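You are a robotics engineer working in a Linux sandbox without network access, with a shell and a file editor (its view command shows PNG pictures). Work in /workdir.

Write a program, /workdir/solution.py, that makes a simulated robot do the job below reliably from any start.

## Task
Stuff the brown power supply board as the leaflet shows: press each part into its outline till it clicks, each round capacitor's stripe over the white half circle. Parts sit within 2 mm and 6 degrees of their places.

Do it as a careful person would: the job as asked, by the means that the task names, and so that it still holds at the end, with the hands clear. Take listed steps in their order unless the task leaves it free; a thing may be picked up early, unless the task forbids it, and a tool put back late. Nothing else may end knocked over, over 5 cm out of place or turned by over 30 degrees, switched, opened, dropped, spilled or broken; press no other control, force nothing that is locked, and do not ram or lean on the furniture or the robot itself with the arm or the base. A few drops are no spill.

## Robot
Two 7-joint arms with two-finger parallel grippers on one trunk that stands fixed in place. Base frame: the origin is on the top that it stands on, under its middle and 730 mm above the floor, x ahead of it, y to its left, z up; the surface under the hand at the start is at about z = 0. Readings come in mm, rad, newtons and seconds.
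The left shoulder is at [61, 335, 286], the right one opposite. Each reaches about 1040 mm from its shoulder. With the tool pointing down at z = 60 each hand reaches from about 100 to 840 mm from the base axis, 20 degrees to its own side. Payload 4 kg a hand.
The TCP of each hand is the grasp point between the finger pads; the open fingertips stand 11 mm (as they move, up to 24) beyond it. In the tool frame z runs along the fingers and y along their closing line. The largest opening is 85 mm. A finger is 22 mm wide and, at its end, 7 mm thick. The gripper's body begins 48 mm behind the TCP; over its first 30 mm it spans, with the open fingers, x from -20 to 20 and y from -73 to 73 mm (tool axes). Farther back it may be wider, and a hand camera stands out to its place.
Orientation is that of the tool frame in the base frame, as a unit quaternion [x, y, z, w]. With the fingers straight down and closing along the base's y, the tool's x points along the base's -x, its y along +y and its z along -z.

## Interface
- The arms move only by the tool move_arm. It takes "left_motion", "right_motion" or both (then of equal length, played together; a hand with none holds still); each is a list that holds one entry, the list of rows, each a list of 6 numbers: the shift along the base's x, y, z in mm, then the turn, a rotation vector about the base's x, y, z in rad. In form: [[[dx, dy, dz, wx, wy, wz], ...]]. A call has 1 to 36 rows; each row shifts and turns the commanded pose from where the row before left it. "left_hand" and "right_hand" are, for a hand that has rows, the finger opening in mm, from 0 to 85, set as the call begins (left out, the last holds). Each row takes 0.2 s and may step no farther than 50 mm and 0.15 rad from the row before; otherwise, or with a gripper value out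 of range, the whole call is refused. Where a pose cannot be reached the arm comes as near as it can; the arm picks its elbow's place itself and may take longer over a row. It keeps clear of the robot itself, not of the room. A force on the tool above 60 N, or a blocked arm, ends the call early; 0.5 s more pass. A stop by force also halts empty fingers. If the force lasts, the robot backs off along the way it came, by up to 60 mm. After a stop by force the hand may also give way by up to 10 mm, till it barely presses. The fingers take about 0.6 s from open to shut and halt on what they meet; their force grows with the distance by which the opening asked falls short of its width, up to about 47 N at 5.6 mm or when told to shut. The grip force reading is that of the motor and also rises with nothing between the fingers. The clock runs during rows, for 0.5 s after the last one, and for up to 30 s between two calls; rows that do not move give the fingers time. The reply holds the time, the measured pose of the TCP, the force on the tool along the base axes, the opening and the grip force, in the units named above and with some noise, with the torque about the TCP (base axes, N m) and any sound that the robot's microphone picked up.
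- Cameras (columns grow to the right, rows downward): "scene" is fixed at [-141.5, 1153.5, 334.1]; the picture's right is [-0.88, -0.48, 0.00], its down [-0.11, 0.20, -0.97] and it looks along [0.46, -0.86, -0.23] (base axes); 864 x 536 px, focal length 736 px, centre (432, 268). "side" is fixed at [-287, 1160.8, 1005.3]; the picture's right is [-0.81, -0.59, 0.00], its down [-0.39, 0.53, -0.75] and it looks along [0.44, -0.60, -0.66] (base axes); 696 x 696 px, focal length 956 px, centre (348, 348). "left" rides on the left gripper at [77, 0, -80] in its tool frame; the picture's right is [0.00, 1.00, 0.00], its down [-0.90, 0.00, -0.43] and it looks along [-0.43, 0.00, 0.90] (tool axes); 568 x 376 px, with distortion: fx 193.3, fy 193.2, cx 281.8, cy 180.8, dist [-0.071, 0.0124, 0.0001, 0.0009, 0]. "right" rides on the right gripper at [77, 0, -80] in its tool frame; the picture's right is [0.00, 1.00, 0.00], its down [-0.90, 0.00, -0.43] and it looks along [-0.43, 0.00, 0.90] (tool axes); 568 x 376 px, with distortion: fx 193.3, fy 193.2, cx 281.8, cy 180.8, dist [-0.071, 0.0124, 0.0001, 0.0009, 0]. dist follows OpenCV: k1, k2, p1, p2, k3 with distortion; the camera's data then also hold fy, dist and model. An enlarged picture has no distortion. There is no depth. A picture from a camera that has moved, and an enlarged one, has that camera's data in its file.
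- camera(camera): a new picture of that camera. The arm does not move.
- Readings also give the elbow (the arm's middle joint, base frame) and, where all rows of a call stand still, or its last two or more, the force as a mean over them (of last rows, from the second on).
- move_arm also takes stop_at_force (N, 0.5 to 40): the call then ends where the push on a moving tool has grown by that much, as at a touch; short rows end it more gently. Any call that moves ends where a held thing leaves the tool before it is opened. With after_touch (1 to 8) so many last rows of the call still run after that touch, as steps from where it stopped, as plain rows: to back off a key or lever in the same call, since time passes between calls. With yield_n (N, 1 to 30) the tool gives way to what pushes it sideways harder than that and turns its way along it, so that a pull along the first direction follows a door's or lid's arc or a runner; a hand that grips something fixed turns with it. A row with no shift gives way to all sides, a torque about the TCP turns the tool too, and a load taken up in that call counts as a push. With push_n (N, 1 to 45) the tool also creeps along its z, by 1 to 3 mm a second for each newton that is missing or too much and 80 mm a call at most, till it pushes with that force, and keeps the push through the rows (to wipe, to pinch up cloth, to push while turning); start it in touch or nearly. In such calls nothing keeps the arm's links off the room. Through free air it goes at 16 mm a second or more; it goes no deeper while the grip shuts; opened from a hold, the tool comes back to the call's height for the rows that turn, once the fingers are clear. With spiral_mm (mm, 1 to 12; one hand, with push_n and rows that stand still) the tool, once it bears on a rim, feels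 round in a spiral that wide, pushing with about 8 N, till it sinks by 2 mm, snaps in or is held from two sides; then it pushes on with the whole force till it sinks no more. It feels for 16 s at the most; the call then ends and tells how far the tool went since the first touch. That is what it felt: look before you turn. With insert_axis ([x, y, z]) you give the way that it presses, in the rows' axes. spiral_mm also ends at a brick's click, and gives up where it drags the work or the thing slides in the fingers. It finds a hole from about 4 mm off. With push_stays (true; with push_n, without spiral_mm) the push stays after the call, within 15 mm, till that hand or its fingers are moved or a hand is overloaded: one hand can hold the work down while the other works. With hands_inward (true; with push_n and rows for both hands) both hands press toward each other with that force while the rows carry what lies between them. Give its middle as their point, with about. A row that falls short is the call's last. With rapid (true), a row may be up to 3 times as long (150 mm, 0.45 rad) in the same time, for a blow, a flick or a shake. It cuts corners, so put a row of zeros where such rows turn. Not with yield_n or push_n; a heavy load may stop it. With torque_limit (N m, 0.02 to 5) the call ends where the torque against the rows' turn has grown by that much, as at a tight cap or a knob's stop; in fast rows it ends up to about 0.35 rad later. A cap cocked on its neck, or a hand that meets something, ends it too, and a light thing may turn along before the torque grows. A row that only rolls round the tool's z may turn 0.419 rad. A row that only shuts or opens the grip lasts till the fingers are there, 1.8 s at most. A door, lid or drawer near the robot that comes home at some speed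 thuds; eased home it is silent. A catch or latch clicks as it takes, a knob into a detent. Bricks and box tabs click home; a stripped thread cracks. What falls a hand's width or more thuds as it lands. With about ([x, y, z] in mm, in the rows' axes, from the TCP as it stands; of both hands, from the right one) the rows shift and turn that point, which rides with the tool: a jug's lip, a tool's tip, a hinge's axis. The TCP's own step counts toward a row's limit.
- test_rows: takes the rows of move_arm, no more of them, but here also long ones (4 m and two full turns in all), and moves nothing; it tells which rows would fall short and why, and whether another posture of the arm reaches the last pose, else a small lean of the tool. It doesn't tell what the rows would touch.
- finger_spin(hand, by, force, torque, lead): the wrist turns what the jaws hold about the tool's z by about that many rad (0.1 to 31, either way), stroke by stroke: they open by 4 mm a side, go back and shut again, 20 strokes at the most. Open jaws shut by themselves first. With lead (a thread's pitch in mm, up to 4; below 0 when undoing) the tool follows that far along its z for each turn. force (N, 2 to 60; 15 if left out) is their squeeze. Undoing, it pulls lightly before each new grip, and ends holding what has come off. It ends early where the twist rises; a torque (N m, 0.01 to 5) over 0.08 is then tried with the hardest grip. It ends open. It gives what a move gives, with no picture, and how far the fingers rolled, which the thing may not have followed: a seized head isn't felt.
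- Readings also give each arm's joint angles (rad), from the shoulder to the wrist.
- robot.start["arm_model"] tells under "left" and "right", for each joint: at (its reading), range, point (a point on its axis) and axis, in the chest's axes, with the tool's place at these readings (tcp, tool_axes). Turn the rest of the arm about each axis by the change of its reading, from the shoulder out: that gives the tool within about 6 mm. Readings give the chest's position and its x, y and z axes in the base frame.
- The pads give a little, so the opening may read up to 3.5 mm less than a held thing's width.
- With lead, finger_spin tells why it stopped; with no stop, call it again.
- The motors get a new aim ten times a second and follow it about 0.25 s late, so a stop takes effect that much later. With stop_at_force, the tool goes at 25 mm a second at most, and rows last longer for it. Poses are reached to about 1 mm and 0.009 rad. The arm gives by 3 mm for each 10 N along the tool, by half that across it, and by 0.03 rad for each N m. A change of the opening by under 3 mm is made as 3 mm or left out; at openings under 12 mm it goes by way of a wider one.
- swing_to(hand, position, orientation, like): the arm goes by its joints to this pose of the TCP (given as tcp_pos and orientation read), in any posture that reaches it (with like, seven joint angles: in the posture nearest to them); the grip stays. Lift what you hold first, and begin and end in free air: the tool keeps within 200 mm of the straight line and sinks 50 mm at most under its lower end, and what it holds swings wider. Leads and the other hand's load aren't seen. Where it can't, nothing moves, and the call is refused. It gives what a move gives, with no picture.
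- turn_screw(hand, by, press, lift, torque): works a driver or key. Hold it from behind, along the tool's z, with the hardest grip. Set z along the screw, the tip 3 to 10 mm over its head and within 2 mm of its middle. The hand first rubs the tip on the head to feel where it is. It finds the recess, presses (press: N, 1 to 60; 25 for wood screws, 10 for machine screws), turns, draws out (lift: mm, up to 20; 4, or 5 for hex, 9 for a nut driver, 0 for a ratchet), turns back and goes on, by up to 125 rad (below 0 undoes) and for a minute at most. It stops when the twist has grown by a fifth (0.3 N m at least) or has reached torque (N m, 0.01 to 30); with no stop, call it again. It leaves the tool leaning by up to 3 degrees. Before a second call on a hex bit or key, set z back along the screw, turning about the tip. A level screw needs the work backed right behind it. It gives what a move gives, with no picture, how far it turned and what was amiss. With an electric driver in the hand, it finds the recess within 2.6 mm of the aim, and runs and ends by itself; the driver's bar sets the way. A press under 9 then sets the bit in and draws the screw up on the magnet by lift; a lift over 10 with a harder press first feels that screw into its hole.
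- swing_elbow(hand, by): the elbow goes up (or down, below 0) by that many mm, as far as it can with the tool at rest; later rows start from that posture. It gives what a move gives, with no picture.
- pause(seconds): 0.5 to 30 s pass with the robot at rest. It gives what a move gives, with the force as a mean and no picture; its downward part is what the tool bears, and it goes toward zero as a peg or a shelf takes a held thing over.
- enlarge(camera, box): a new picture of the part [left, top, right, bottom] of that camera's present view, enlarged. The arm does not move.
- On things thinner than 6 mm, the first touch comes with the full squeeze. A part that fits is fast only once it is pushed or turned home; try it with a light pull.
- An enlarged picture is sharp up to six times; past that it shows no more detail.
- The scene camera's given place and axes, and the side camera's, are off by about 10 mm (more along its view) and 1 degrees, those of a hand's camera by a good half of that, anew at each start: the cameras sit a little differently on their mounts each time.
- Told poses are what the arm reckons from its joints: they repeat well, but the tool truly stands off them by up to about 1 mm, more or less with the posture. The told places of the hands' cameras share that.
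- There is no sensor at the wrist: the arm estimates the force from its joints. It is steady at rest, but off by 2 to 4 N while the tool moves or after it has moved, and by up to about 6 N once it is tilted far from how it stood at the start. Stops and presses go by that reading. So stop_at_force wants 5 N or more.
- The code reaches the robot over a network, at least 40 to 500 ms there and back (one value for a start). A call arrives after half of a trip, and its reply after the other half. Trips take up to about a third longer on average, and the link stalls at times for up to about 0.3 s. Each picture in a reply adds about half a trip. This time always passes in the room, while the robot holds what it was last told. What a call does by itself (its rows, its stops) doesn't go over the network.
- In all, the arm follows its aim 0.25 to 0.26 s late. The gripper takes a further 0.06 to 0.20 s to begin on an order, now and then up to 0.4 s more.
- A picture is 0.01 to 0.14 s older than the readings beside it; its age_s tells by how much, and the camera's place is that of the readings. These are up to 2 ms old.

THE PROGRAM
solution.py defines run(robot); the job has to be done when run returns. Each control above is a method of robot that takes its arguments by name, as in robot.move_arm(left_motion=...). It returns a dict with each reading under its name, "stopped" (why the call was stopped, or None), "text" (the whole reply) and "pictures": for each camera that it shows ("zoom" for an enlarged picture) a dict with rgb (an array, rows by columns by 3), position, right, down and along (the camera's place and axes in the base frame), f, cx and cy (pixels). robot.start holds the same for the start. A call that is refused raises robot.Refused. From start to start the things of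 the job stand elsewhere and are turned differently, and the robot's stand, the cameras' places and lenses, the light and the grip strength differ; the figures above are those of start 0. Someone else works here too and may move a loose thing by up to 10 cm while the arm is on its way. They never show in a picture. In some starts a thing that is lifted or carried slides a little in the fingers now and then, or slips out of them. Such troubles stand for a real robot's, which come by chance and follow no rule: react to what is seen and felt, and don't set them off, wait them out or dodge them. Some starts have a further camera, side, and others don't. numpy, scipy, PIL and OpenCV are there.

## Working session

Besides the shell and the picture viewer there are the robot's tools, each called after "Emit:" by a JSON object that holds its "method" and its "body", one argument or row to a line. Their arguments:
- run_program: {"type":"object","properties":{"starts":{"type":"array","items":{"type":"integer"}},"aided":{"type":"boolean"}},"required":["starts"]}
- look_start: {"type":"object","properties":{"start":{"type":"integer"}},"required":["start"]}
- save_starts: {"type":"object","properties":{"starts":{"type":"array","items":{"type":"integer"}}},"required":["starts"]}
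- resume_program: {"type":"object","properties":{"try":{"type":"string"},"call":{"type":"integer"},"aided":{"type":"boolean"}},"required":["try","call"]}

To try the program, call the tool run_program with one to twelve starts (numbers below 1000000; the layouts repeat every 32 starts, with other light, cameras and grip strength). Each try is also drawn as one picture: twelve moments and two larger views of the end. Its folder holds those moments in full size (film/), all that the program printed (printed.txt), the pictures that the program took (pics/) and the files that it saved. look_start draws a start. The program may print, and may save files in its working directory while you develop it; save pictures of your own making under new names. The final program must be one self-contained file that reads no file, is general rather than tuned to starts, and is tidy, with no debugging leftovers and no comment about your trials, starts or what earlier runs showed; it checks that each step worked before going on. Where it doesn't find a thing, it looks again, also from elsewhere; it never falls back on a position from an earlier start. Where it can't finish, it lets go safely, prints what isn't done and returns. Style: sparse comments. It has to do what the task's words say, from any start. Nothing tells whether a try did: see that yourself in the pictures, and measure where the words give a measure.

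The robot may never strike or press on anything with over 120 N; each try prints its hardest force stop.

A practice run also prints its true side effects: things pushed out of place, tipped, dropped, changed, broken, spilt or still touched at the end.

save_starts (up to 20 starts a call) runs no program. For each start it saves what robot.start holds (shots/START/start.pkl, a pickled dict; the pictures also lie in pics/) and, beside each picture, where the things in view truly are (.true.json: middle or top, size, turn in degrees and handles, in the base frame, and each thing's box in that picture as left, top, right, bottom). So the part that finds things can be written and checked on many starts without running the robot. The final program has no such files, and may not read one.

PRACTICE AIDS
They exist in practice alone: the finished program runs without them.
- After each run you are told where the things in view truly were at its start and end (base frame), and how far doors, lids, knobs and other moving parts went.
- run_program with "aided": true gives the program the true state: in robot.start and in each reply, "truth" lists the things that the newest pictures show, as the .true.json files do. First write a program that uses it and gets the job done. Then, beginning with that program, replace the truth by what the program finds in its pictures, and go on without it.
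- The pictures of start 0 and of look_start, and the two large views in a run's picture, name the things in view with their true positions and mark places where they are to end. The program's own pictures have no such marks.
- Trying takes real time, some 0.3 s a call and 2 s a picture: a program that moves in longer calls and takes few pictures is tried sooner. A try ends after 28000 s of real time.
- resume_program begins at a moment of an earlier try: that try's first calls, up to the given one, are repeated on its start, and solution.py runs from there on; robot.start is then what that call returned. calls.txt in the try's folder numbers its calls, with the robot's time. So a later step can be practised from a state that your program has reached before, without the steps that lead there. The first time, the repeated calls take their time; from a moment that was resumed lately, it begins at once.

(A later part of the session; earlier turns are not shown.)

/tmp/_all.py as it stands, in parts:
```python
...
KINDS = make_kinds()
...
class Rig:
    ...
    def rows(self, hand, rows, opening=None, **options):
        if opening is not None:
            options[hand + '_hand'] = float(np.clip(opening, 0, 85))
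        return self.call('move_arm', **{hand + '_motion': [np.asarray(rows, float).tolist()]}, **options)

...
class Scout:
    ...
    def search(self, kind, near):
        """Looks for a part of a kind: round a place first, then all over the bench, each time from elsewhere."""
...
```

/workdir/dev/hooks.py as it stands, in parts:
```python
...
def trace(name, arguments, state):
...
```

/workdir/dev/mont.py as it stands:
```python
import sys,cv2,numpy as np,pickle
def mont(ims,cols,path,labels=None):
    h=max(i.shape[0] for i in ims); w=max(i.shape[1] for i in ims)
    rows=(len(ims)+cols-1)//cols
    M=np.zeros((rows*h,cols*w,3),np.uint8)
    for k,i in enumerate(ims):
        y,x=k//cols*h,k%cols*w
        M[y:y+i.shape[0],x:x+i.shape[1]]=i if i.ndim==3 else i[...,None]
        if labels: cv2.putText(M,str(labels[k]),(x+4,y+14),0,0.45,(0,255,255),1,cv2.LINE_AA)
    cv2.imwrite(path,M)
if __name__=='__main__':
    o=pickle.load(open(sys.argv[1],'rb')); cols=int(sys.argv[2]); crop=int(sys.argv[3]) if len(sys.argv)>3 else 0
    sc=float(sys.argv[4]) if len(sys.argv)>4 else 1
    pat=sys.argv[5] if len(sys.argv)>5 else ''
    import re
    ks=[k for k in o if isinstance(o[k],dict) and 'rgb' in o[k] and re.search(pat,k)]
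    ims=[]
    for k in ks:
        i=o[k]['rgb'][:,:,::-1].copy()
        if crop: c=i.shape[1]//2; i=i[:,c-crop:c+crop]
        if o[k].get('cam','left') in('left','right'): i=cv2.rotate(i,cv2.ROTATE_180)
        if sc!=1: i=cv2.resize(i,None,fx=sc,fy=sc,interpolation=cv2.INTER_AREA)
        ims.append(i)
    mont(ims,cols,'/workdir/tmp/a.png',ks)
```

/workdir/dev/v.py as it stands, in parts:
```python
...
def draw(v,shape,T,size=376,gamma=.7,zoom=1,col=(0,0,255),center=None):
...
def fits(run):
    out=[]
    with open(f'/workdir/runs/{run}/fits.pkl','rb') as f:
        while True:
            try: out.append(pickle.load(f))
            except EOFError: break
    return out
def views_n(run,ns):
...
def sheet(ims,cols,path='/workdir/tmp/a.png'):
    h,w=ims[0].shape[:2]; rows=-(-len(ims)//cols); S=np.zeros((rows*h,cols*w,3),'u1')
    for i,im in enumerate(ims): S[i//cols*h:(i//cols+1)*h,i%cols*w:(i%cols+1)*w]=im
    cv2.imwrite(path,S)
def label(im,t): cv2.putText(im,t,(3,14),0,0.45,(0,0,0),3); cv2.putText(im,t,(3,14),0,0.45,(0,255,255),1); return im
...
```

```bash
cd /workdir; for s in 0 1 2 3 6 7; do echo "--- $s $(grep -c '^inspect clue' runs/022_start$s/log.txt) $(grep -E '^(lacking|END)' runs/022_start$s/log.txt | tr '\n' ' ')"; awk '/^==/{k=$2" "$3" "$4} /^(TROUBLE|noway)/{print k, $0}' runs/022_start$s/log.txt | cut -c1-130 | head -24; done
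```

```text
--- 0 22 lacking [] # 338 END 19 cpu 147.374112973 time 3697.8 
 noway left [-1.037, 1.009, 0.002, 1.311, 0.227, 1.646, 1.267] [2.646, 0.623, 0.002, 2.272, 0.521, 0.996, -0.4] [-0.208, 0.098, 0.
('red', -102, -52) TROUBLE 1080 a grip missed
('brown', -60, -50) TROUBLE 2909 the right arm was stopped: stopped (right hand): the held thing left the tool; the commanded pose
('brown', -60, -50) TROUBLE 2971 the left arm was stopped: stopped (left hand): the held thing left the tool; the commanded pose i
('brown', -60, -50) TROUBLE 3277 a part did not click home
--- 1 25 lacking [] # 373 END 19 cpu 172.32315733 time 3770.8 
 noway right [-0.192, 0.099, 0.033, 2.0, -0.002, 1.042, 0.003] [1.332, 1.185, -0.002, 0.814, -0.543, 0.453, -2.811] [-0.712, 0.099
('red', -102, -52) TROUBLE 1220 the right arm was stopped: stopped (right hand): the held thing left the tool; the commanded pose 
('green', 68, 18) noway left [-0.072, 0.937, -0.01, 1.778, -0.997, 1.686, -0.272] [1.688, 1.078, 0.001, 1.371, 0.933, 1.913, 0.894
('green', 68, 18) noway left [0.066, 0.918, -0.033, 1.478, -0.766, 1.775, 0.78] [1.687, 1.078, 0.001, 1.371, 0.933, 1.913, 0.894] 
('green', 68, 18) noway left [0.066, 0.918, -0.033, 1.478, -0.766, 1.775, 0.78] [1.697, 1.217, 0.001, 1.316, 0.92, 1.888, -2.966] 
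('green', 68, 18) noway left [-0.246, 0.892, -0.005, 2.227, -1.23, 1.485, -0.522] [1.687, 1.078, 0.001, 1.371, 0.933, 1.913, 0.894
('green', 68, 18) noway left [-0.246, 0.892, -0.005, 2.227, -1.23, 1.485, -0.522] [1.697, 1.217, 0.001, 1.316, 0.919, 1.888, -2.96
('black', 55, -56) noway left [-0.668, 0.098, 0.087, 2.002, -0.007, 1.04, 0.007] [1.688, 1.073, 0.001, 1.377, 0.932, 1.913, 0.893]
('teal', 20, -52) TROUBLE 3039 the right arm was stopped: stopped (right hand): the held thing left the tool; the commanded pose i
('sink', 86, 58) TROUBLE 3476 a part does not lie as it did
('sink', 86, 58) TROUBLE 3510 a part slipped out
--- 2 20 lacking [] # 349 END 19 cpu 132.081502633 time 2761.1 
 noway right [0.981, 1.192, -0.813, 1.063, 0.946, 0.415, 2.567] [-0.225, 0.1, -0.0, 2.0, -0.0, 1.04, -0.0] [0.328, 0.377, -0.017, 
 noway right [0.981, 1.192, -0.813, 1.063, 0.946, 0.415, 2.567] [-0.225, 0.1, -0.0, 2.0, -0.0, 1.04, -0.0] [0.328, 0.377, -0.017, 
 noway right [0.981, 1.192, -0.813, 1.063, 0.946, 0.415, 2.567] [-0.225, 0.1, -0.0, 2.0, -0.0, 1.04, -0.0] [0.328, 0.377, -0.017, 
 noway right [0.981, 1.192, -0.813, 1.063, 0.946, 0.415, 2.567] [-0.225, 0.1, -0.0, 2.0, -0.0, 1.04, -0.0] [0.328, 0.377, -0.017, 
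 noway right [0.981, 1.192, -0.813, 1.063, 0.946, 0.415, 2.567] [-0.225, 0.1, -0.0, 2.0, -0.0, 1.04, -0.0] [0.328, 0.377, -0.017, 
 noway right [0.981, 1.192, -0.813, 1.063, 0.946, 0.415, 2.567] [-0.225, 0.1, -0.0, 2.0, -0.0, 1.04, -0.0] [0.328, 0.377, -0.017, 
 noway right [0.981, 1.192, -0.813, 1.063, 0.946, 0.415, 2.567] [-0.225, 0.1, -0.0, 2.0, -0.0, 1.04, -0.0] [0.328, 0.377, -0.017, 
 noway right [0.981, 1.192, -0.813, 1.063, 0.946, 0.415, 2.567] [-0.225, 0.1, -0.0, 2.0, -0.0, 1.04, -0.0] [0.328, 0.377, -0.017, 
 noway right [0.981, 1.192, -0.813, 1.063, 0.946, 0.415, 2.567] [-0.225, 0.1, -0.0, 2.0, -0.0, 1.04, -0.0] [0.328, 0.377, -0.017, 
 noway right [0.981, 1.192, -0.813, 1.063, 0.946, 0.415, 2.567] [-0.225, 0.1, -0.0, 2.0, -0.0, 1.04, -0.0] [0.328, 0.377, -0.017, 
 noway right [0.981, 1.192, -0.813, 1.063, 0.946, 0.415, 2.567] [-0.225, 0.1, -0.0, 2.0, -0.0, 1.04, -0.0] [0.328, 0.377, -0.017, 
 noway right [0.981, 1.192, -0.813, 1.063, 0.946, 0.415, 2.567] [-0.225, 0.1, -0.0, 2.0, -0.0, 1.04, -0.0] [0.328, 0.377, -0.017, 
 noway right [0.981, 1.192, -0.813, 1.063, 0.946, 0.415, 2.567] [-0.225, 0.1, -0.0, 2.0, -0.0, 1.04, -0.0] [0.328, 0.377, -0.017, 
 noway right [0.981, 1.192, -0.813, 1.063, 0.946, 0.415, 2.567] [-0.225, 0.1, -0.0, 2.0, -0.0, 1.04, -0.0] [0.328, 0.377, -0.017, 
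 noway right [0.981, 1.192, -0.813, 1.063, 0.946, 0.415, 2.567] [-0.225, 0.1, -0.0, 2.0, -0.0, 1.04, -0.0] [0.328, 0.377, -0.017, 
 noway right [0.981, 1.192, -0.813, 1.063, 0.946, 0.415, 2.567] [-0.225, 0.1, -0.0, 2.0, -0.0, 1.04, -0.0] [0.328, 0.377, -0.017, 
('large', 23, 3) noway left [-0.675, 0.101, 0.082, 1.998, -0.009, 1.045, 0.009] [1.697, 1.069, 0.001, 1.342, 0.933, 1.95, 0.917] [
('sink', 23, 58) noway left [-0.714, 0.099, 0.037, 2.0, -0.002, 1.042, -0.002] [1.693, 1.091, 0.001, 1.345, 0.928, 1.933, 0.898] [
('sink', 23, 58) noway left [-0.719, 0.099, 0.035, 2.002, -0.005, 1.038, 0.009] [1.691, 1.091, 0.001, 1.346, 0.93, 1.931, 0.897] [
--- 3 37 lacking [] # 372 END 18 cpu 244.357944467 time 3152.9 
 noway right [1.714, 0.881, 0.005, 1.552, 0.693, 1.255, 0.051] [-0.225, 0.1, -0.0, 2.0, -0.0, 1.04, -0.0] [0.778, 0.766, 0.009, 1.
('sink', 86, 58) TROUBLE 2534 a part did not click home
--- 6 48 lacking ['large'] # 484 END 19 cpu 254.257029314 time 3597.4 
('long', 97, -60) TROUBLE 1131 the left arm was stopped: stopped (left hand): the held thing left the tool; the commanded pose is 
('yellow', -66, 6) TROUBLE 1673 a part slipped out
('yellow', -66, 6) TROUBLE 1892 a part slipped out
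('large', 23, 3) TROUBLE 2983 a part slipped out
('sink', 23, 58) TROUBLE 3372 the right arm was stopped: stopped (right hand): the held thing left the tool; the commanded pose is
--- 7 24 lacking [] # 329 END 17 cpu 179.424032235 time 3580.4 
('relay', -104, 6) TROUBLE 628 a grip missed
('long', 97, -60) TROUBLE 896 the right arm was stopped: stopped (right hand): the held thing left the tool; the commanded pose is
('black', 68, -18) TROUBLE 2039 a part slipped out
('large', 23, 3) noway right [-0.127, 0.096, 0.106, 2.005, -0.012, 1.037, 0.014] [1.7, 1.01, 0.001, 1.482, 0.952, 1.872, 0.601] [0
('large', 23, 3) noway right [-0.127, 0.096, 0.106, 2.005, -0.012, 1.037, 0.014] [1.697, 1.198, 0.001, 1.377, 0.927, 1.848, -2.928
('large', 23, 3) noway right [-0.127, 0.096, 0.106, 2.005, -0.012, 1.037, 0.014] [1.568, 1.179, -0.329, 1.559, 1.076, 1.962, -2.66
('large', 23, 3) noway right [-0.127, 0.096, 0.106, 2.005, -0.012, 1.037, 0.014] [1.7, 0.878, 0.001, 1.574, 0.819, 1.6, -2.584] [0
('large', 23, 3) noway right [-0.127, 0.096, 0.106, 2.005, -0.012, 1.037, 0.014] [1.453, 0.845, -0.477, 1.748, 1.013, 1.741, -2.34
('large', 23, 3) TROUBLE 2664 the left arm was stopped: stopped (left hand): the held thing left the tool; the commanded pose is n
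('sink', 23, 58) TROUBLE 3006 the taking hand did not get hold
('sink', 23, 58) TROUBLE 3105 the left arm was stopped: stopped (left hand): the held thing left the tool; the commanded pose is n
('sink', 23, 58) TROUBLE 3144 the right hand does not get near: None
('sink', 23, 58) TROUBLE 3189 the right hand does not get near: None
('sink', 23, 58) TROUBLE 3220 the left hand does not get near: None
('sink', 23, 58) TROUBLE 3256 the left hand does not get near: None
('sink', 23, 58) TROUBLE 3296 the right hand does not get near: None
('sink', 23, 58) TROUBLE 3327 the left hand does not get near: None
('sink', 23, 58) TROUBLE 3372 the right hand does not get near: None
('sink', 23, 58) TROUBLE 3408 the left hand does not get near: None
('sink', 23, 58) TROUBLE 3444 the right hand does not get near: None
('sink', 23, 58) TROUBLE 3486 the right hand does not get near: None
('sink', 23, 58) TROUBLE 3530 the fingers met something
('sink', 23, 58) TROUBLE 3580 the fingers met something
```

View /workdir/runs/022_start0/film.png

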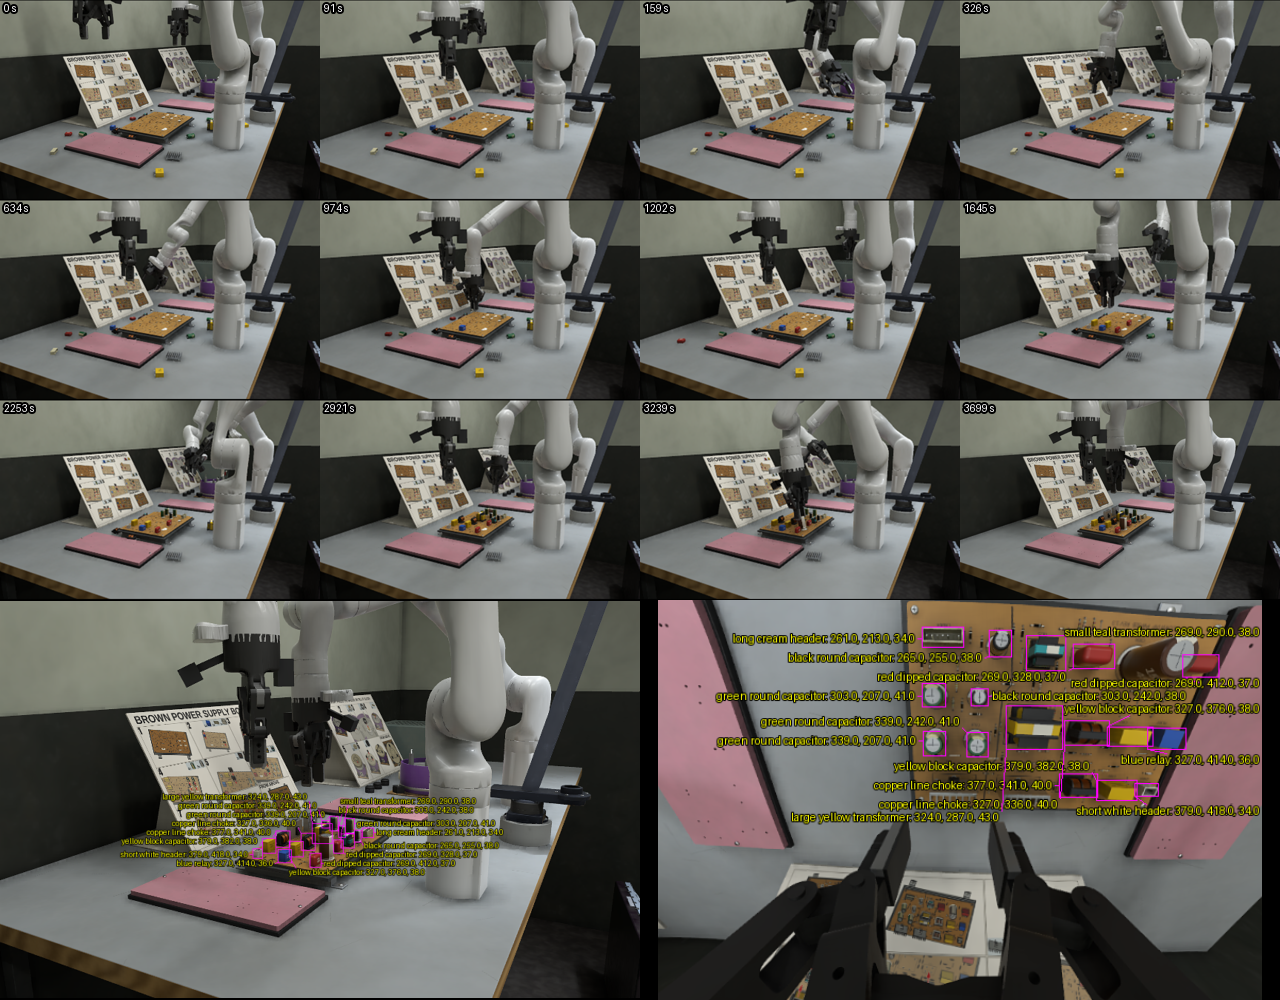

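```bash
cd /workdir && ls runs/022_start0/film | tail -5; grep -A22 "^== ('brown'" runs/022_start0/log.txt | tail -1 >/dev/null; awk '/^== \(.brown/{p=1} p' runs/022_start0/log.txt | grep -v "^ push" | cut -c1-175
```

```text
07_1645s.png
08_2253s.png
09_2921s.png
10_3239s.png
11_3699s.png
== ('brown', -60, -50) 2820 brown [426.11 247.34  12.49] left move cost 6.2 w 40.2 gap 4.5 [0. 0. 1.] down [-0.33 -0.01 -0.94]
hover score 0.61 [ 0.49 -0.01  0.  ] 0.6 #1275
approach left [-0.1  -0.08  0.72] 0.27 [ 1.4 -1.   1.3] False
grip left 40.2 40.0 46.5 [ 1.2 -1.5  1.3]
approach left [ 0.22 -0.27 -3.96] 0.44 [ 0.5 -0.7  0.2] True
inspect revisit ['brown'] [440.   60.   12.5] brown score 1.02 lead 0.07 3 [440.22  59.87  12.56] [1. 0. 0.] 2884
== ('brown', -60, -50) 2887 brown [440.22  59.87  12.56] right give cost 1.2 w 25.1 gap 4.5 [ 0. -1. -0.] down [-0.  0. -1.]
hover score 1.09 [ 0.22 -0.38  0.07] 0.1 #1304
approach right [ 0.27 -0.14 -0.  ] 0.25 [-0.4 -1.1  1.2] False
grip right 25.1 24.8 47.2 [-0.8 -0.5  0.4]
TROUBLE 2909 the right arm was stopped: stopped (right hand): the held thing left the tool; the commanded pose is now the measured one
inspect clue 1 brown 1.38 391.1 103.9 11.0 ['brown'] [391.1  103.93  11.  ] brown score 1.02 lead 0.33 3 [380.38  92.21  12.58] [-0.3  -0.96 -0.  ] 2936
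== ('brown', -60, -50) 2936 brown [380.38  92.21  12.58] left give cost 1.8 w 24.9 gap 2.5 [ 1.   -0.04  0.  ] down [ 0.02  0.26 -0.97]
hover score 0.81 [-0.38  0.11 -0.06] 0.3 #1334
approach left [ 0.55  0.21 -0.28] 0.14 [-0.2 -1.6  0.3] False
grip left 24.9 24.4 47.0 [-0.3 -1.7  0.2]
TROUBLE 2971 the left arm was stopped: stopped (left hand): the held thing left the tool; the commanded pose is now the measured one
inspect clue 1 brown 2.14 200.8 212.4 11.0 ['brown'] [200.76 212.4   11.  ] brown score 1.09 lead 0.20 3 [196.53 224.99  12.57] [ 0.95  0.3  -0.01] 3039
== ('brown', -60, -50) 3039 brown [196.53 224.99  12.57] right give cost 2.2 w 25.1 gap 2.5 [ 0.05 -1.   -0.  ] down [ 0.25  0.08 -0.97]
hover score 1.12 [0.2  0.24 0.1 ] 0.1 #1387
approach right [-0.5   0.09  1.04] 0.45 [ 0.3 -1.1  0.8] False
grip right 25.1 24.8 46.4 [ 0.3 -1.2  1.1]
measure right 1 score 0.67 lead 0.17 [-0.09  0.31 -0.65] 0.7 #1398
measure right 2 score 0.65 lead 0.14 [-0.74  0.39  0.11] 0.5 #1404
approach left [ 0.18 -0.67 -0.32] 0.3 [ 0.  -0.3  0.3] False
grip left 25.0 24.8 47.0 [ 0.  -0.2  0.4]
measure left 1 score 0.88 lead 0.09 [ 0.2  -0.45 -1.  ] 1.1 #1413
load left score 0.91 [0.1 0.6] [-0.    0.07 -0.01] #1415
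approach left [-0.36 -0.06  0.46] 0.35 [ 0.3 -0.9 -1.4] False
spiral [-2.37  7.43  4.25] [0.9 0.5 2.5] [' first touch: [6.8, 3.2, -0.4]']  
measure left 1 score 0.89 lead 0.11 [-0.12 -0.2   0.25] 58.1 #1427
load left score 0.76 [0.1 0.1] [-0.1   0.02 -0.  ] #1429
approach left [-0.05  0.45  0.2 ] 0.3 [ 0.3 -0.4 -1.9] False
spiral [0.22 3.52 3.8 ] [ 0.1 -1.2  2.2] [' first touch: [2.8, 0.0, -0.3]']  
measure left 1 score 0.78 lead 0.08 [ 0.68  0.25 -1.54] 59.4 #1441
load left score 0.89 [1.2 0.7] [1.17 0.08 0.06] #1443
approach left [ 0.05  0.71 -0.73] 0.28 [ 1.  -1.1 -1.9] False
spiral [-0.54  3.16  5.84] [ 0.3 -1.  -1.5] [' first touch: [3.2, 1.4, -0.5]']  hand): it sank and bears again, or is held from two sid 
seated False score -0.37 [ 1.89  1.9  -0.34] 0.4 #1458
inspect revisit ['brown'] [270.92 369.52  50.29] brown score 0.84 lead 0.12 3 [276.62 373.58  52.95] [ 0.16 -0.23  0.96] 3277
TROUBLE 3277 a part did not click home
== ('brown', -60, -50) 3280 brown [276.62 373.58  52.95] left seat cost 0.8 w 25.0 gap 4.5 [ 1. -0.  0.] down [-0.4  -0.08 -0.91]
hover score 0.71 [-0.18 -0.06  0.1 ] 0.2 #1476
approach left [-0.33  0.26 -0.16] 0.32 [ 0.2 -1.8 -2.1] False
grip left 25.0 25.2 46.5 [ 0.5 -1.3 -2.1]
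measure left 1 score 0.85 lead 0.01 [ 0.34 -0.08 -0.01] 2.5 #1487
measure left 2 score 0.85 lead 0.08 [ 0.73 -0.1   0.37] 1.7 #1492
load left score 0.98 [0.1 0.1] [-0.08  0.08 -0.01] #1494
approach left [-0.96 -0.81 -0.11] 0.46 [ 0.7 -0.6 -1.2] False
spiral [-0.6  -0.84  1.19] [ 1.  -1.8 -0.9] ['first touch: [-2.1, 0.4, -3.2]']  hand): it sank and bears again, or is held from two sid 
seated True score 0.90 [-0.61 -0.13  0.29] 0.4 #1503
== ('sink', 23, 58) 3348 sink [362.85 138.9    7.5 ] right give cost 2.6 w 40.0 gap 2.5 [1. 0. 0.] down [-0.5  -0.03 -0.87]
hover score 1.10 [ 0.38 -0.14 -0.04] 0.4 #1508
approach right [ 0.59 -0.26  0.08] 0.16 [-0.3 -1.5 -0.3] False
grip right 40.0 40.0 46.1 [-0.3 -1.5 -0.1]
measure right 1 score 0.90 lead 0.04 [-0.08 -0.16  0.03] 0.5 #1519
measure right 2 score 0.87 lead 0.09 [-0.52  0.31 -0.23] 0.1 #1523
measure right 3 score 0.87 lead 0.12 [-0.53  0.17 -0.27] 0.2 #1529
approach left [ 0.21 -0.47 -0.42] 0.3 [-0.6 -1.1 -0.6] False
grip left 40.0 40.0 46.3 [-0.2 -1.1 -0.4]
measure left 1 score 0.82 lead 0.12 [ 0.1  -0.68 -0.52] 0.3 #1538
load left score 0.14 [0.  0.3] [0.01 0.03 0.01] #1541
approach left [-0.21  0.31  0.32] 0.33 [ 1.  -0.9 -1.5] False
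spiral [-0.89 -0.12  0.79] [ 1.  -1.6 -1. ] [' first touch: [-0.4, 1.1, 0.1]']  hand): it sank and bears again, or is held from two sid 
seated True score 0.35 [-0.49  0.22 -0.21] 0.6 #1551
== ('sink', 86, 58) 3455 sink [165.2  506.07   7.51] left give cost 1.6 w 40.0 gap 4.5 [1. 0. 0.] down [ 0.07 -0.25 -0.97]
hover score 1.03 [-0.29 -0.17  0.04] 0.4 #1556
approach left [ 0.27  0.11 -0.23] 0.49 [ 0.5 -1.6 -1.7] False
grip left 40.0 40.0 46.7 [ 0.6 -1.7 -1.5]
measure left 1 score 0.77 lead 0.13 [ 0.12 -0.53  0.23] 0.3 #1568
measure left 2 score 0.79 lead 0.14 [ 0.29  0.   -0.32] 0.1 #1574
approach right [-0.06 -0.41  0.31] 0.25 [ 0.  -3.   0.9] False
grip right 40.0 40.0 46.4 [-0.1 -3.1  1.4]
measure right 1 score 0.84 lead 0.07 [-0.19  0.29  0.17] 0.4 #1583
load right score 0.15 [0.  0.5] [ 0.05  0.01 -0.  ] #1587
approach right [ 0.6  -0.88  0.5 ] 0.37 [ 0.3 -1.5  1.3] False
spiral [-0.24  0.36  0.7 ] [ 0.4 -2.7  5.9] [' first touch: [0.0, -0.4, 0.0]']  
measure right 1 score 0.85 lead 0.13 [0.08 0.18 0.41] 1.1 #1597
load right score 0.33 [0.1 0.2] [ 0.04 -0.08  0.  ] #1601
approach right [-0.39  0.1   0.34] 0.29 [ 0.4 -1.2  0.9] False
spiral [-0.03  0.15  1.53] [4.4 7.2 2.3] ['first touch: [-1.3, -1.8, 0.4]']  
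measure right 1 score 0.62 lead 0.14 [-0.01  0.09 -0.07] 0.8 #1610
load right score 0.29 [0.  0.1] [-0.04 -0.    0.  ] #1613
approach right [-0.17 -0.58 -0.14] 0.28 [ 0.1 -2.3  0. ] False
spiral [-0.9   0.34  1.06] [-1.  -4.4  6.8] ['first touch: [-0.6, 0.3, -0.1]']  
load right score 0.30 [0.1 0.3] [-0.06 -0.04  0.01] #1619
approach right [-0.17  0.62 -0.64] 0.12 [-0.9 -2.4  1.8] False
spiral [-0.23  0.39  1.14] [ 0.5 -2.1  1.7] ['first touch: [-2.9, 0.0, -3.2]'] t hand): it sank and bears again, or is held from two sid 
seated True score 0.50 [-0.24  0.11 -0.03] 0.5 #1633
END 19 cpu 147.374112973 time 3697.8
```

```bash
cd /workdir && export OMP_NUM_THREADS=1; cat > tmp/t.py <<'EOF'
exec(open('/workdir/dev/v.py').read())
run='022_start0'
ns=[1413,1427,1441,1458,1503,1541,1551,1633]
F=[f for f in fits(run) if f[1] in ns]
V=views_n(run,[n for f in F for n,_ in f[5]])
ims=[label(draw(V[n],KINDS[f[2]],f[3],300,zoom=.9),'%d/%d %s %.2f'%(f[1],n,f[0],f[4])) for f in F for n,_ in f[5]]
im=cv2.imread(f'runs/{run}/film/11_3699s.png'); print(im.shape)
ims.append(cv2.resize(im[280:480,300:500],(300,300)))
sheet(ims,4)
print(V[1633].truth)
EOF
python3 tmp/t.py | cut -c1-600
```

```text
(400, 640, 3)
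[{'name': 'short white header', 'centre': [379.0, 418.0, 34.0], 'size': [14.0, 10.0, 16.0], 'yaw': -89.0, 'tilt': 0, 'foot_top_z': [26.0, 42.0]}, {'name': 'long cream header', 'centre': [261.0, 213.0, 34.0], 'size': [30.0, 10.0, 16.0], 'yaw': 90.0, 'tilt': 0, 'foot_top_z': [26.0, 42.0]}, {'name': 'blue relay', 'centre': [327.0, 414.0, 36.0], 'size': [19.0, 16.0, 20.0], 'yaw': -91.0, 'tilt': 0, 'foot_top_z': [26.0, 46.0]}, {'name': 'yellow block capacitor', 'centre': [327.0, 376.0, 38.0], 'size': [26.0, 12.0, 24.0], 'yaw': -90.0, 'tilt': 0, 'foot_top_z': [26.0, 50.0]}, {'name': 'yellow block ca
```

View /workdir/tmp/a.png

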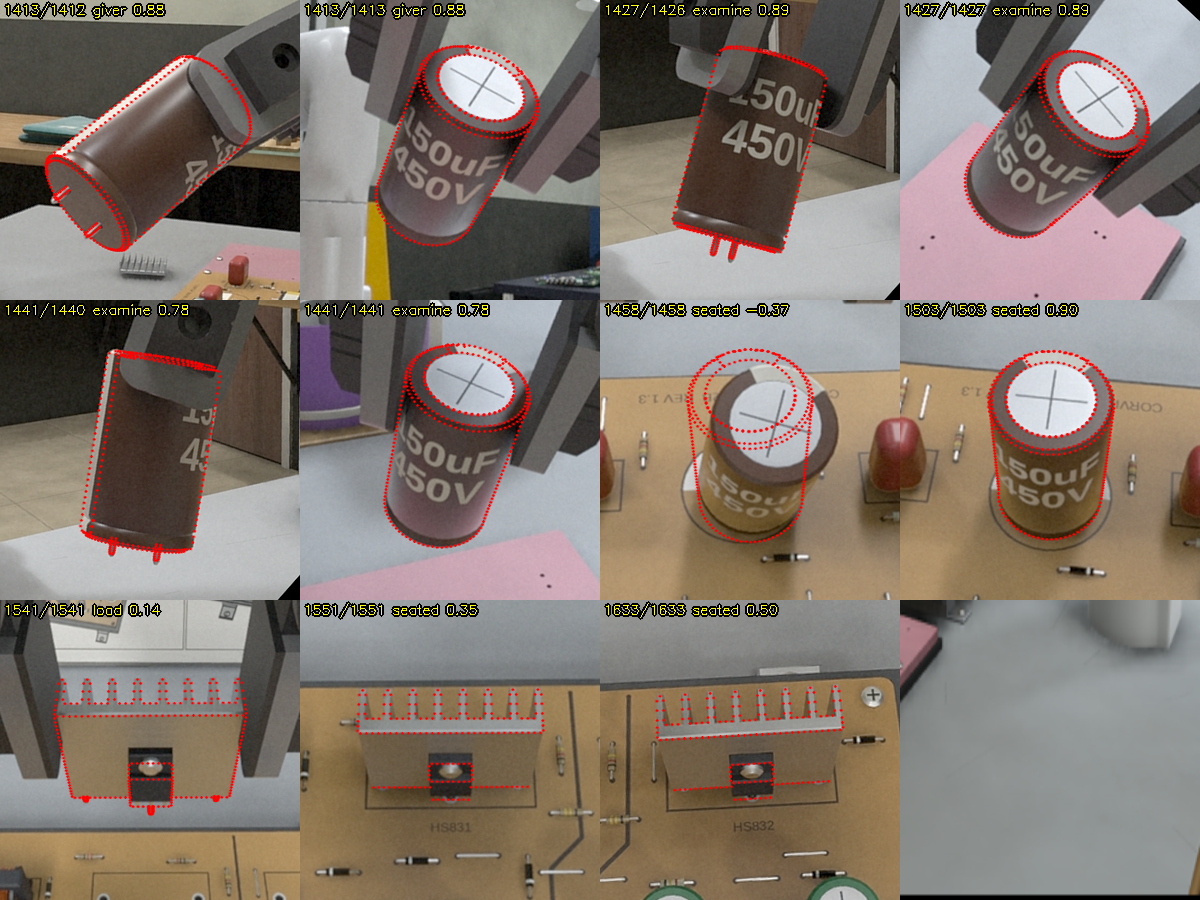

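```bash
cd /workdir && cat > dev/sp.py <<'EOF'
import sys,re,glob,collections
import numpy as np
C=collections.Counter(); rows=[]
for d in sorted(glob.glob('/workdir/runs/%s_start*'%sys.argv[1])):
    T=[l for l in open(d+'/trace.txt') if 'spiral_mm' in l]; k=None; i=0
    for l in open(d+'/log.txt'):
        if l.startswith('=='): k=l.split()[1].strip("(',")
        if l.startswith('spiral'):
            t=T[i]; i+=1
            why=re.search(r'hand\): (.*?)(; the comm|\[)',t); why=why.group(1) if why else 'None'
            v=np.array(re.search(r'\[(.*?)\]',l).group(1).split(),float); g=re.search(r'touch: \[(.*?)\]',t)
            C[why]+=1; rows.append((d[-2:],k,v,g and g.group(1),why,'snap' in t))
print(C)
ok=[r for r in rows if 'sank and' in r[4] or r[5]]
print('ok',len(ok),'z pct',np.percentile([r[2][2] for r in ok],[0,2,10,50,90,98,100]).round(1),'lat',np.percentile([np.hypot(*r[2][:2]) for r in ok],[50,90,98,100]).round(1))
for r in rows:
    if not any(r is o for o in ok) or r[2][2]>2.2: print(r[0],r[1],r[2],r[3],r[4][:70],r[5])
EOF
python3 dev/sp.py 022; for s in 0 1 2 3 6 7; do awk '/^==/{k=$2} /^ push/{f=$0; n++} /^seated/{print k, n, $2, $4; n=0}' runs/022_start$s/log.txt | tr -d "(',"| tr '\n' ';'; echo; done
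```

```text
Counter({'it sank and bears again, or is held from two sides': 113, 'None': 13})
ok 113 z pct [-0.6 -0.4  0.2  1.   1.7  3.1  5.8] lat [0.6 1.3 1.6 3.2]
t0 green [-0.06  0.29  0.38] -0.3, -0.1, -0.4 None False
t0 green [-0.55  0.14  0.56] -0.4, 0.3, -0.5 None False
t0 brown [-2.37  7.43  4.25] 6.8, 3.2, -0.4 None False
t0 brown [0.22 3.52 3.8 ] 2.8, 0.0, -0.3 None False
t0 brown [-0.54  3.16  5.84] 3.2, 1.4, -0.5 it sank and bears again, or is held from two sides False
t0 sink [-0.24  0.36  0.7 ] 0.0, -0.4, 0.0 None False
t0 sink [-0.03  0.15  1.53] -1.3, -1.8, 0.4 None False
t0 sink [-0.9   0.34  1.06] -0.6, 0.3, -0.1 None False
t1 green [4.56 0.75 3.62] 0.4, -4.9, -0.5 None False
t1 black [ 7.21 -0.23  3.22] -0.8, -7.0, -0.4 None False
t1 black [-0.14 -0.55  3.01] -1.3, -0.8, -0.8 it sank and bears again, or is held from two sides False
t1 brown [-0.25  0.95  2.95] 0.7, 1.3, -0.6 it sank and bears again, or is held from two sides False
t2 sink [-0.3  -0.55  1.44] 0.6, -0.7, 0.2 None False
t2 sink [-0.17  0.52  0.88] 0.4, -0.1, 0.0 None False
t2 sink [-0.29 -0.    0.64] -1.2, -1.7, 0.2 None False
t3 brown [-0.42  0.44  2.7 ] -0.3, 0.8, -0.1 it sank and bears again, or is held from two sides False
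t6 yellow [-0.67  0.21  2.43] -0.3, 0.7, 0.3 it sank and bears again, or is held from two sides False
t6 green [ 0.05 -0.42  3.54] -0.5, 0.7, -0.1 it sank and bears again, or is held from two sides False
t6 green [1.64 0.89 0.62] 1.2, -0.7, -0.4 None False
t6 green [ 0.07 -1.05  3.19] -1.2, 1.1, -0.4 it sank and bears again, or is held from two sides False
t6 black [-1.49  0.01  2.86] 0.3, 1.9, -0.3 it sank and bears again, or is held from two sides False
relay 6 True 1.27;long 3 True 1.00;short 2 True 1.15;red 3 True 0.81;red 3 True 0.95;yellow 4 True 1.19;yellow 4 True 1.15;green 3 True 0.77;green 3 True 0.78;green 2 True 0.57;black 3 True 0.78;black 2 True 0.52;choke 3 True 0.61;choke 2 True 0.45;large 3 True 1.10;teal 3 True 0.71;brown 8 False -0.37;brown 2 True 0.90;sink 3 True 0.35;sink 7 True 0.50;
relay 7 True 1.19;long 3 True 0.85;short 2 True 1.22;red 2 True 1.06;red 0 True 0.87;yellow 6 True 1.09;yellow 5 True 1.27;green 3 True 0.63;green 0 True 0.79;green 3 True 0.69;black 3 True 0.83;black 6 True 0.76;choke 2 True 0.57;choke 0 True 0.45;large 5 True 0.78;teal 0 True 0.64;brown 5 True 0.88;sink 8 False 0.49;sink 14 True 0.51;
relay 6 True 1.14;long 2 True 1.00;short 0 True 1.07;red 3 True 0.92;red 3 True 0.84;yellow 2 True 1.06;yellow 5 True 0.97;green 2 True 0.55;green 0 True 0.74;green 3 True 0.73;black 2 True 0.63;black 6 True 0.77;choke 3 True 0.39;choke 2 True 0.29;large 5 True 0.77;teal 2 True 0.74;brown 3 True 0.78;sink 6 True 0.36;sink 6 True 0.33;
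relay 5 True 1.29;long 3 True 1.02;short 3 True 1.22;red 2 True 1.06;red 2 True 0.99;yellow 5 True 1.09;yellow 4 True 1.03;green 3 True 0.80;green 0 True 0.84;green 3 True 0.84;black 3 True 0.65;black 3 True 0.65;choke 3 True 0.62;choke 3 True 0.61;large 6 True 0.95;teal 3 True 0.79;brown 6 True 0.75;sink 4 True 0.49;sink 8 False 0.36;
relay 4 True 1.29;long 1 True 0.94;short 2 True 1.20;red 3 True 0.89;red 2 True 0.87;yellow 3 True 1.17;yellow 3 True 1.26;green 8 False 0.56;green 2 True 0.73;green 6 True 0.63;black 5 True 0.78;black 5 True 0.76;choke 3 True 0.54;choke 2 True 0.50;large 5 True 0.88;teal 3 True 0.81;brown 3 True 1.01;sink 6 True 0.43;sink 6 True 0.42;
relay 6 True 1.21;long 4 True 0.91;short 3 True 1.03;red 0 True 0.85;red 0 True 0.87;yellow 3 True 1.04;yellow 4 True 1.06;green 0 True 0.69;green 3 True 0.86;green 3 True 0.86;black 0 True 0.50;black 3 True 0.98;choke 3 True 0.60;choke 2 True 0.30;large 3 True 0.79;teal 3 True 0.98;brown 2 True 0.92;
```

```bash
cd /workdir && grep -B4 -A6 "a grip missed" runs/022_start[07]/log.txt | cut -c10-190; awk '/^== \(.sink., 86/{p=1} p' runs/022_start3/log.txt | cut -c1-170 | head -44
```

```text
start0/log.txt-hover score 1.01 [ 0.06 -0.23 -0.23] 0.6 #494 err [-0.5 -0.7 -0.4]
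start0/log.txt-approach left [-0.56 -0.35 -0.22] 0.32 [ 1.2 -1.9  0.7] False
start0/log.txt-grip left 22.8 0.0 34.6 [ 1.2 -1.9  0.7]
start0/log.txt-inspect revisit ['red'] [571.31 509.81   5.83] red score -0.49 lead -0.49 2 [560.58 523.84  31.7 ] [ 0.49  0.76 -0.43] 1080
start0/log.txt:TROUBLE 1080 a grip missed
start0/log.txt-== ('red', -102, -52) 1083 red [476.11 249.52   5.89] left give cost 2.5 w 22.8 gap 4.5 [-1.  0.  0.] down [-0.02  0.01 -1.  ]
start0/log.txt-hover score 0.96 [-0.19 -0.5  -0.18] 0.3 #513 err [-0.  -0.5 -0.2]
start0/log.txt-approach left [-0.62  0.44  0.41] 0.12 [-0.7 -1.1  1.1] False
start0/log.txt-grip left 22.8 22.8 46.6 [-0.7 -1.2  1.5]
start0/log.txt-measure left 1 score 1.02 lead 0.32 [-0.13  0.15  0.51] 1.9 #525 err [-0.1  0.1  0.3]
start0/log.txt-measure left 2 score 0.92 lead 0.26 [ 0.43 -0.08  0.46] 0.6 #531 err [0.  0.  0.1]

start7/log.txt-hover score 1.16 [-0.07  0.64  0.01] 0.4 #335 err [ 0.9  1.  -0.5]
start7/log.txt-approach left [0.   0.18 0.11] 0.34 [ 0.9 -1.9 -1.2] False
start7/log.txt-grip left 15.8 0.0 27.9 [ 0.6 -1.6 -1.2]
start7/log.txt-inspect revisit ['relay'] [451.49 548.42   9.51] relay score -0.11 lead -0.11 2 [447.21 526.92  17.77] [ 0.74 -0.23 -0.63] 628
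start7/log.txt:TROUBLE 628 a grip missed
start7/log.txt-inspect clue 1 blue 3.63 452.1 514.6 11.0 ['relay'] [452.15 514.63  11.  ] relay score 0.96 lead 0.12 3 [449.89 519.72   9.5 ] [-1.    0.01 -0.01] 654
start7/log.txt-== ('relay', -104, 6) 654 relay [449.89 519.72   9.5 ] left move cost 4.1 w 15.8 gap 4.5 [0. 1. 0.] down [ 0.    0.01 -1.  ]
start7/log.txt-hover score 1.21 [ 0.62 -0.94  0.01] 0.5 #371 err [ 1.1 -0.3 -0.5]
start7/log.txt-approach left [-0.13  0.25  0.04] 0.16 [ 0.8 -0.6  0.7] False
start7/log.txt-grip left 15.8 15.5 37.7 [ 0.5 -0.6  1.4]
start7/log.txt-approach left [-0.96  0.7  -4.12] 0.12 [1.1 0.2 0.9] True
== ('sink', 86, 58) 2401 sink [174.21 226.53   7.51] right give cost 1.3 w 40.0 gap 4.5 [1. 0. 0.] down [-0. -0. -1.]
hover score 1.11 [-0.35  0.03 -0.03] 0.5 #1290
approach right [ 0.69 -0.59 -0.13] 0.37 [-0.9 -0.2  0.2] False
grip right 40.0 39.9 35.7 [-0.9 -0.3  0.3]
measure right 1 score 0.83 lead 0.24 [-0.63 -0.49  0.05] 0.6 #1302
measure right 2 score 0.84 lead 0.20 [-0.45 -0.4  -0.17] 0.2 #1308
approach left [-1.14 -0.07 -0.17] 0.19 [-1.2 -2.9  1.9] False
grip left 40.0 39.9 36.2 [-1.2 -2.   3.7]
measure left 1 score 0.95 lead 0.16 [-0.85  0.28 -0.17] 0.1 #1317
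load left score 0.45 [0.  0.3] [-0.02  0.02  0.01] #1320
approach left [0.19 0.02 0.17] 0.35 [ 3.  -1.3  0.4] False
spiral [ 0.05 -0.29  1.03] [ 0.3 -2.7  0. ] [' first touch: [-0.3, 0.4, 0.2]']  hand): it sank and bears again, or is held from two sid 
 push [ 0.2 -0.1 -0.2] [-1.2  0.5  5.2] [ 0.   0.  -2.2] None 
 push [ 0.3 -0.2 -0.3] [-2.   0.6 10.4] [-0.45  0.21 -4.32] None 
 push [ 0.2 -0.3 -0.3] [-1.7  0.6 14.7] [-1.25  0.54 -6.44] None 
 push [ 0.2 -0.2 -0.5] [-1.3 -1.9 19.5] [-2.13  0.97 -8.74] None 
 push [ 0.2 -0.6 -0.5] [-1.6  0.8 24.2] [ -3.05   0.93 -11.06] None 
 push [ 0.6  0.  -1.2] [ 0.2 -1.6 26.4] [ -4.11   1.43 -13.46] None 
 push [ 0.6 -0.4 -3.8] [ 1.2  0.5 28.7] [ -5.05   1.41 -16.01] None 
 push [ 0.6 -0.3 -5.1] [ 2.3 -0.6 31. ] [ -5.89   1.86 -18.35] None 
seated False score 0.36 [-0.2  -0.4   0.03] 0.2 #1335
inspect revisit ['sink'] [380.45 224.1   46.34] sink score 0.40 lead 0.03 3 [380.12 223.66  47.39] [-0.   -0.01  1.  ] 2534
TROUBLE 2534 a part did not click home
inspect clue 1 any 0.61 411.6 245.4 11.0 ['sink', 'short', 'black', 'long'] [411.63 245.41  11.  ] black score 0.23 lead 0.00 3 [413.82 227.21  25.23] [ 0.37  0.71 -0.6 ]
inspect clue 2 any 0.49 415.2 378.8 11.0 ['sink', 'short', 'black', 'long'] [415.17 378.83  11.  ] black score 0.23 lead 0.01 3 [418.37 370.83  30.02] [ 0.13  0.87 -0.47]
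inspect clue 3 any 0.48 129.1 335.0 11.0 ['sink', 'short', 'black', 'long'] [129.05 334.95  11.  ] black score 0.37 lead 0.06 3 [111.67 326.86   6.91] [-0.45  0.89 -0.07]
inspect clue 4 any 0.46 414.8 346.7 11.0 ['sink', 'short', 'black', 'long'] [414.84 346.75  11.  ] sink score 0.29 lead 0.01 2 [412.46 328.08  32.98] [ 0.84 -0.02  0.54] 
inspect clue 5 any 0.46 414.7 310.6 11.0 ['sink', 'short', 'black', 'long'] [414.68 310.57  11.  ] black score 0.25 lead 0.01 3 [418.58 301.17   6.65] [0.69 0.72 0.04] 27
inspect clue 6 any 0.45 414.6 276.7 11.0 ['sink', 'short', 'black', 'long'] [414.59 276.73  11.  ] black score 0.20 lead 0.00 3 [412.19 291.14  21.23] [0.52 0.85 0.02] 27
inspect clue 1 any 0.55 72.3 -7.4 11.0 ['sink', 'short', 'black', 'long'] [72.32 -7.36 11.  ] short score 0.27 lead 0.01 2 [74.66 -1.9  13.75] [ 0.3  -0.08 -0.95] 2798
inspect clue 1 dark 1.42 56.8 -7.7 11.0 ['black', 'choke', 'teal', 'sink'] [56.81 -7.66 11.  ] black score 0.37 lead 0.03 3 [ 52.08 -13.9    3.1 ] [ 0.68  0.73 -0.01] 288
inspect clue 2 any 0.58 417.6 226.0 11.0 ['sink', 'short', 'black', 'long'] [417.61 225.98  11.  ] short score 0.40 lead 0.05 3 [418.07 214.24   7.4 ] [ 0.04 -0.03  1.  ]
inspect clue 3 any 0.57 222.2 238.2 11.0 ['sink', 'short', 'black', 'long'] [222.17 238.2   11.  ] short score 0.30 lead 0.08 3 [221.3  228.44   6.53] [-0.04  0.05 -1.  ]
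inspect clue 1 copper 1.01 402.2 291.0 41.3 ['choke', 'sink'] [402.19 290.95  41.3 ] choke score 0.26 lead 0.01 2 [417.02 298.28  32.81] [-0.74 -0.23 -0.63] 2999
inspect clue 2 dark 1.12 709.9 475.0 11.0 ['black', 'choke', 'teal', 'sink'] [709.95 475.03  11.  ] black score 0.23 lead 0.02 3 [702.78 478.45   7.57] [-0.17  0.92 -0.36
inspect clue 3 any 0.57 507.5 471.5 11.0 ['sink', 'short', 'black', 'long'] [507.45 471.5   11.  ] black score 0.34 lead 0.02 3 [499.1  474.41   3.94] [0.85 0.52 0.01] 30
inspect clue 4 any 0.52 61.4 -15.1 11.0 ['sink', 'short', 'black', 'long'] [ 61.4  -15.15  11.  ] short score 0.25 lead 0.03 3 [73.01  0.73  8.18] [ 0.08 -0.77 -0.63] 312
inspect clue 5 any 0.47 76.7 16.1 11.0 ['sink', 'short', 'black', 'long'] [76.68 16.05 11.  ] short score 0.19 lead 0.05 3 [80.83  9.03  4.43] [-0.18 -0.97  0.15] 3153
END 18 cpu 244.357944467 time 3152.9
```

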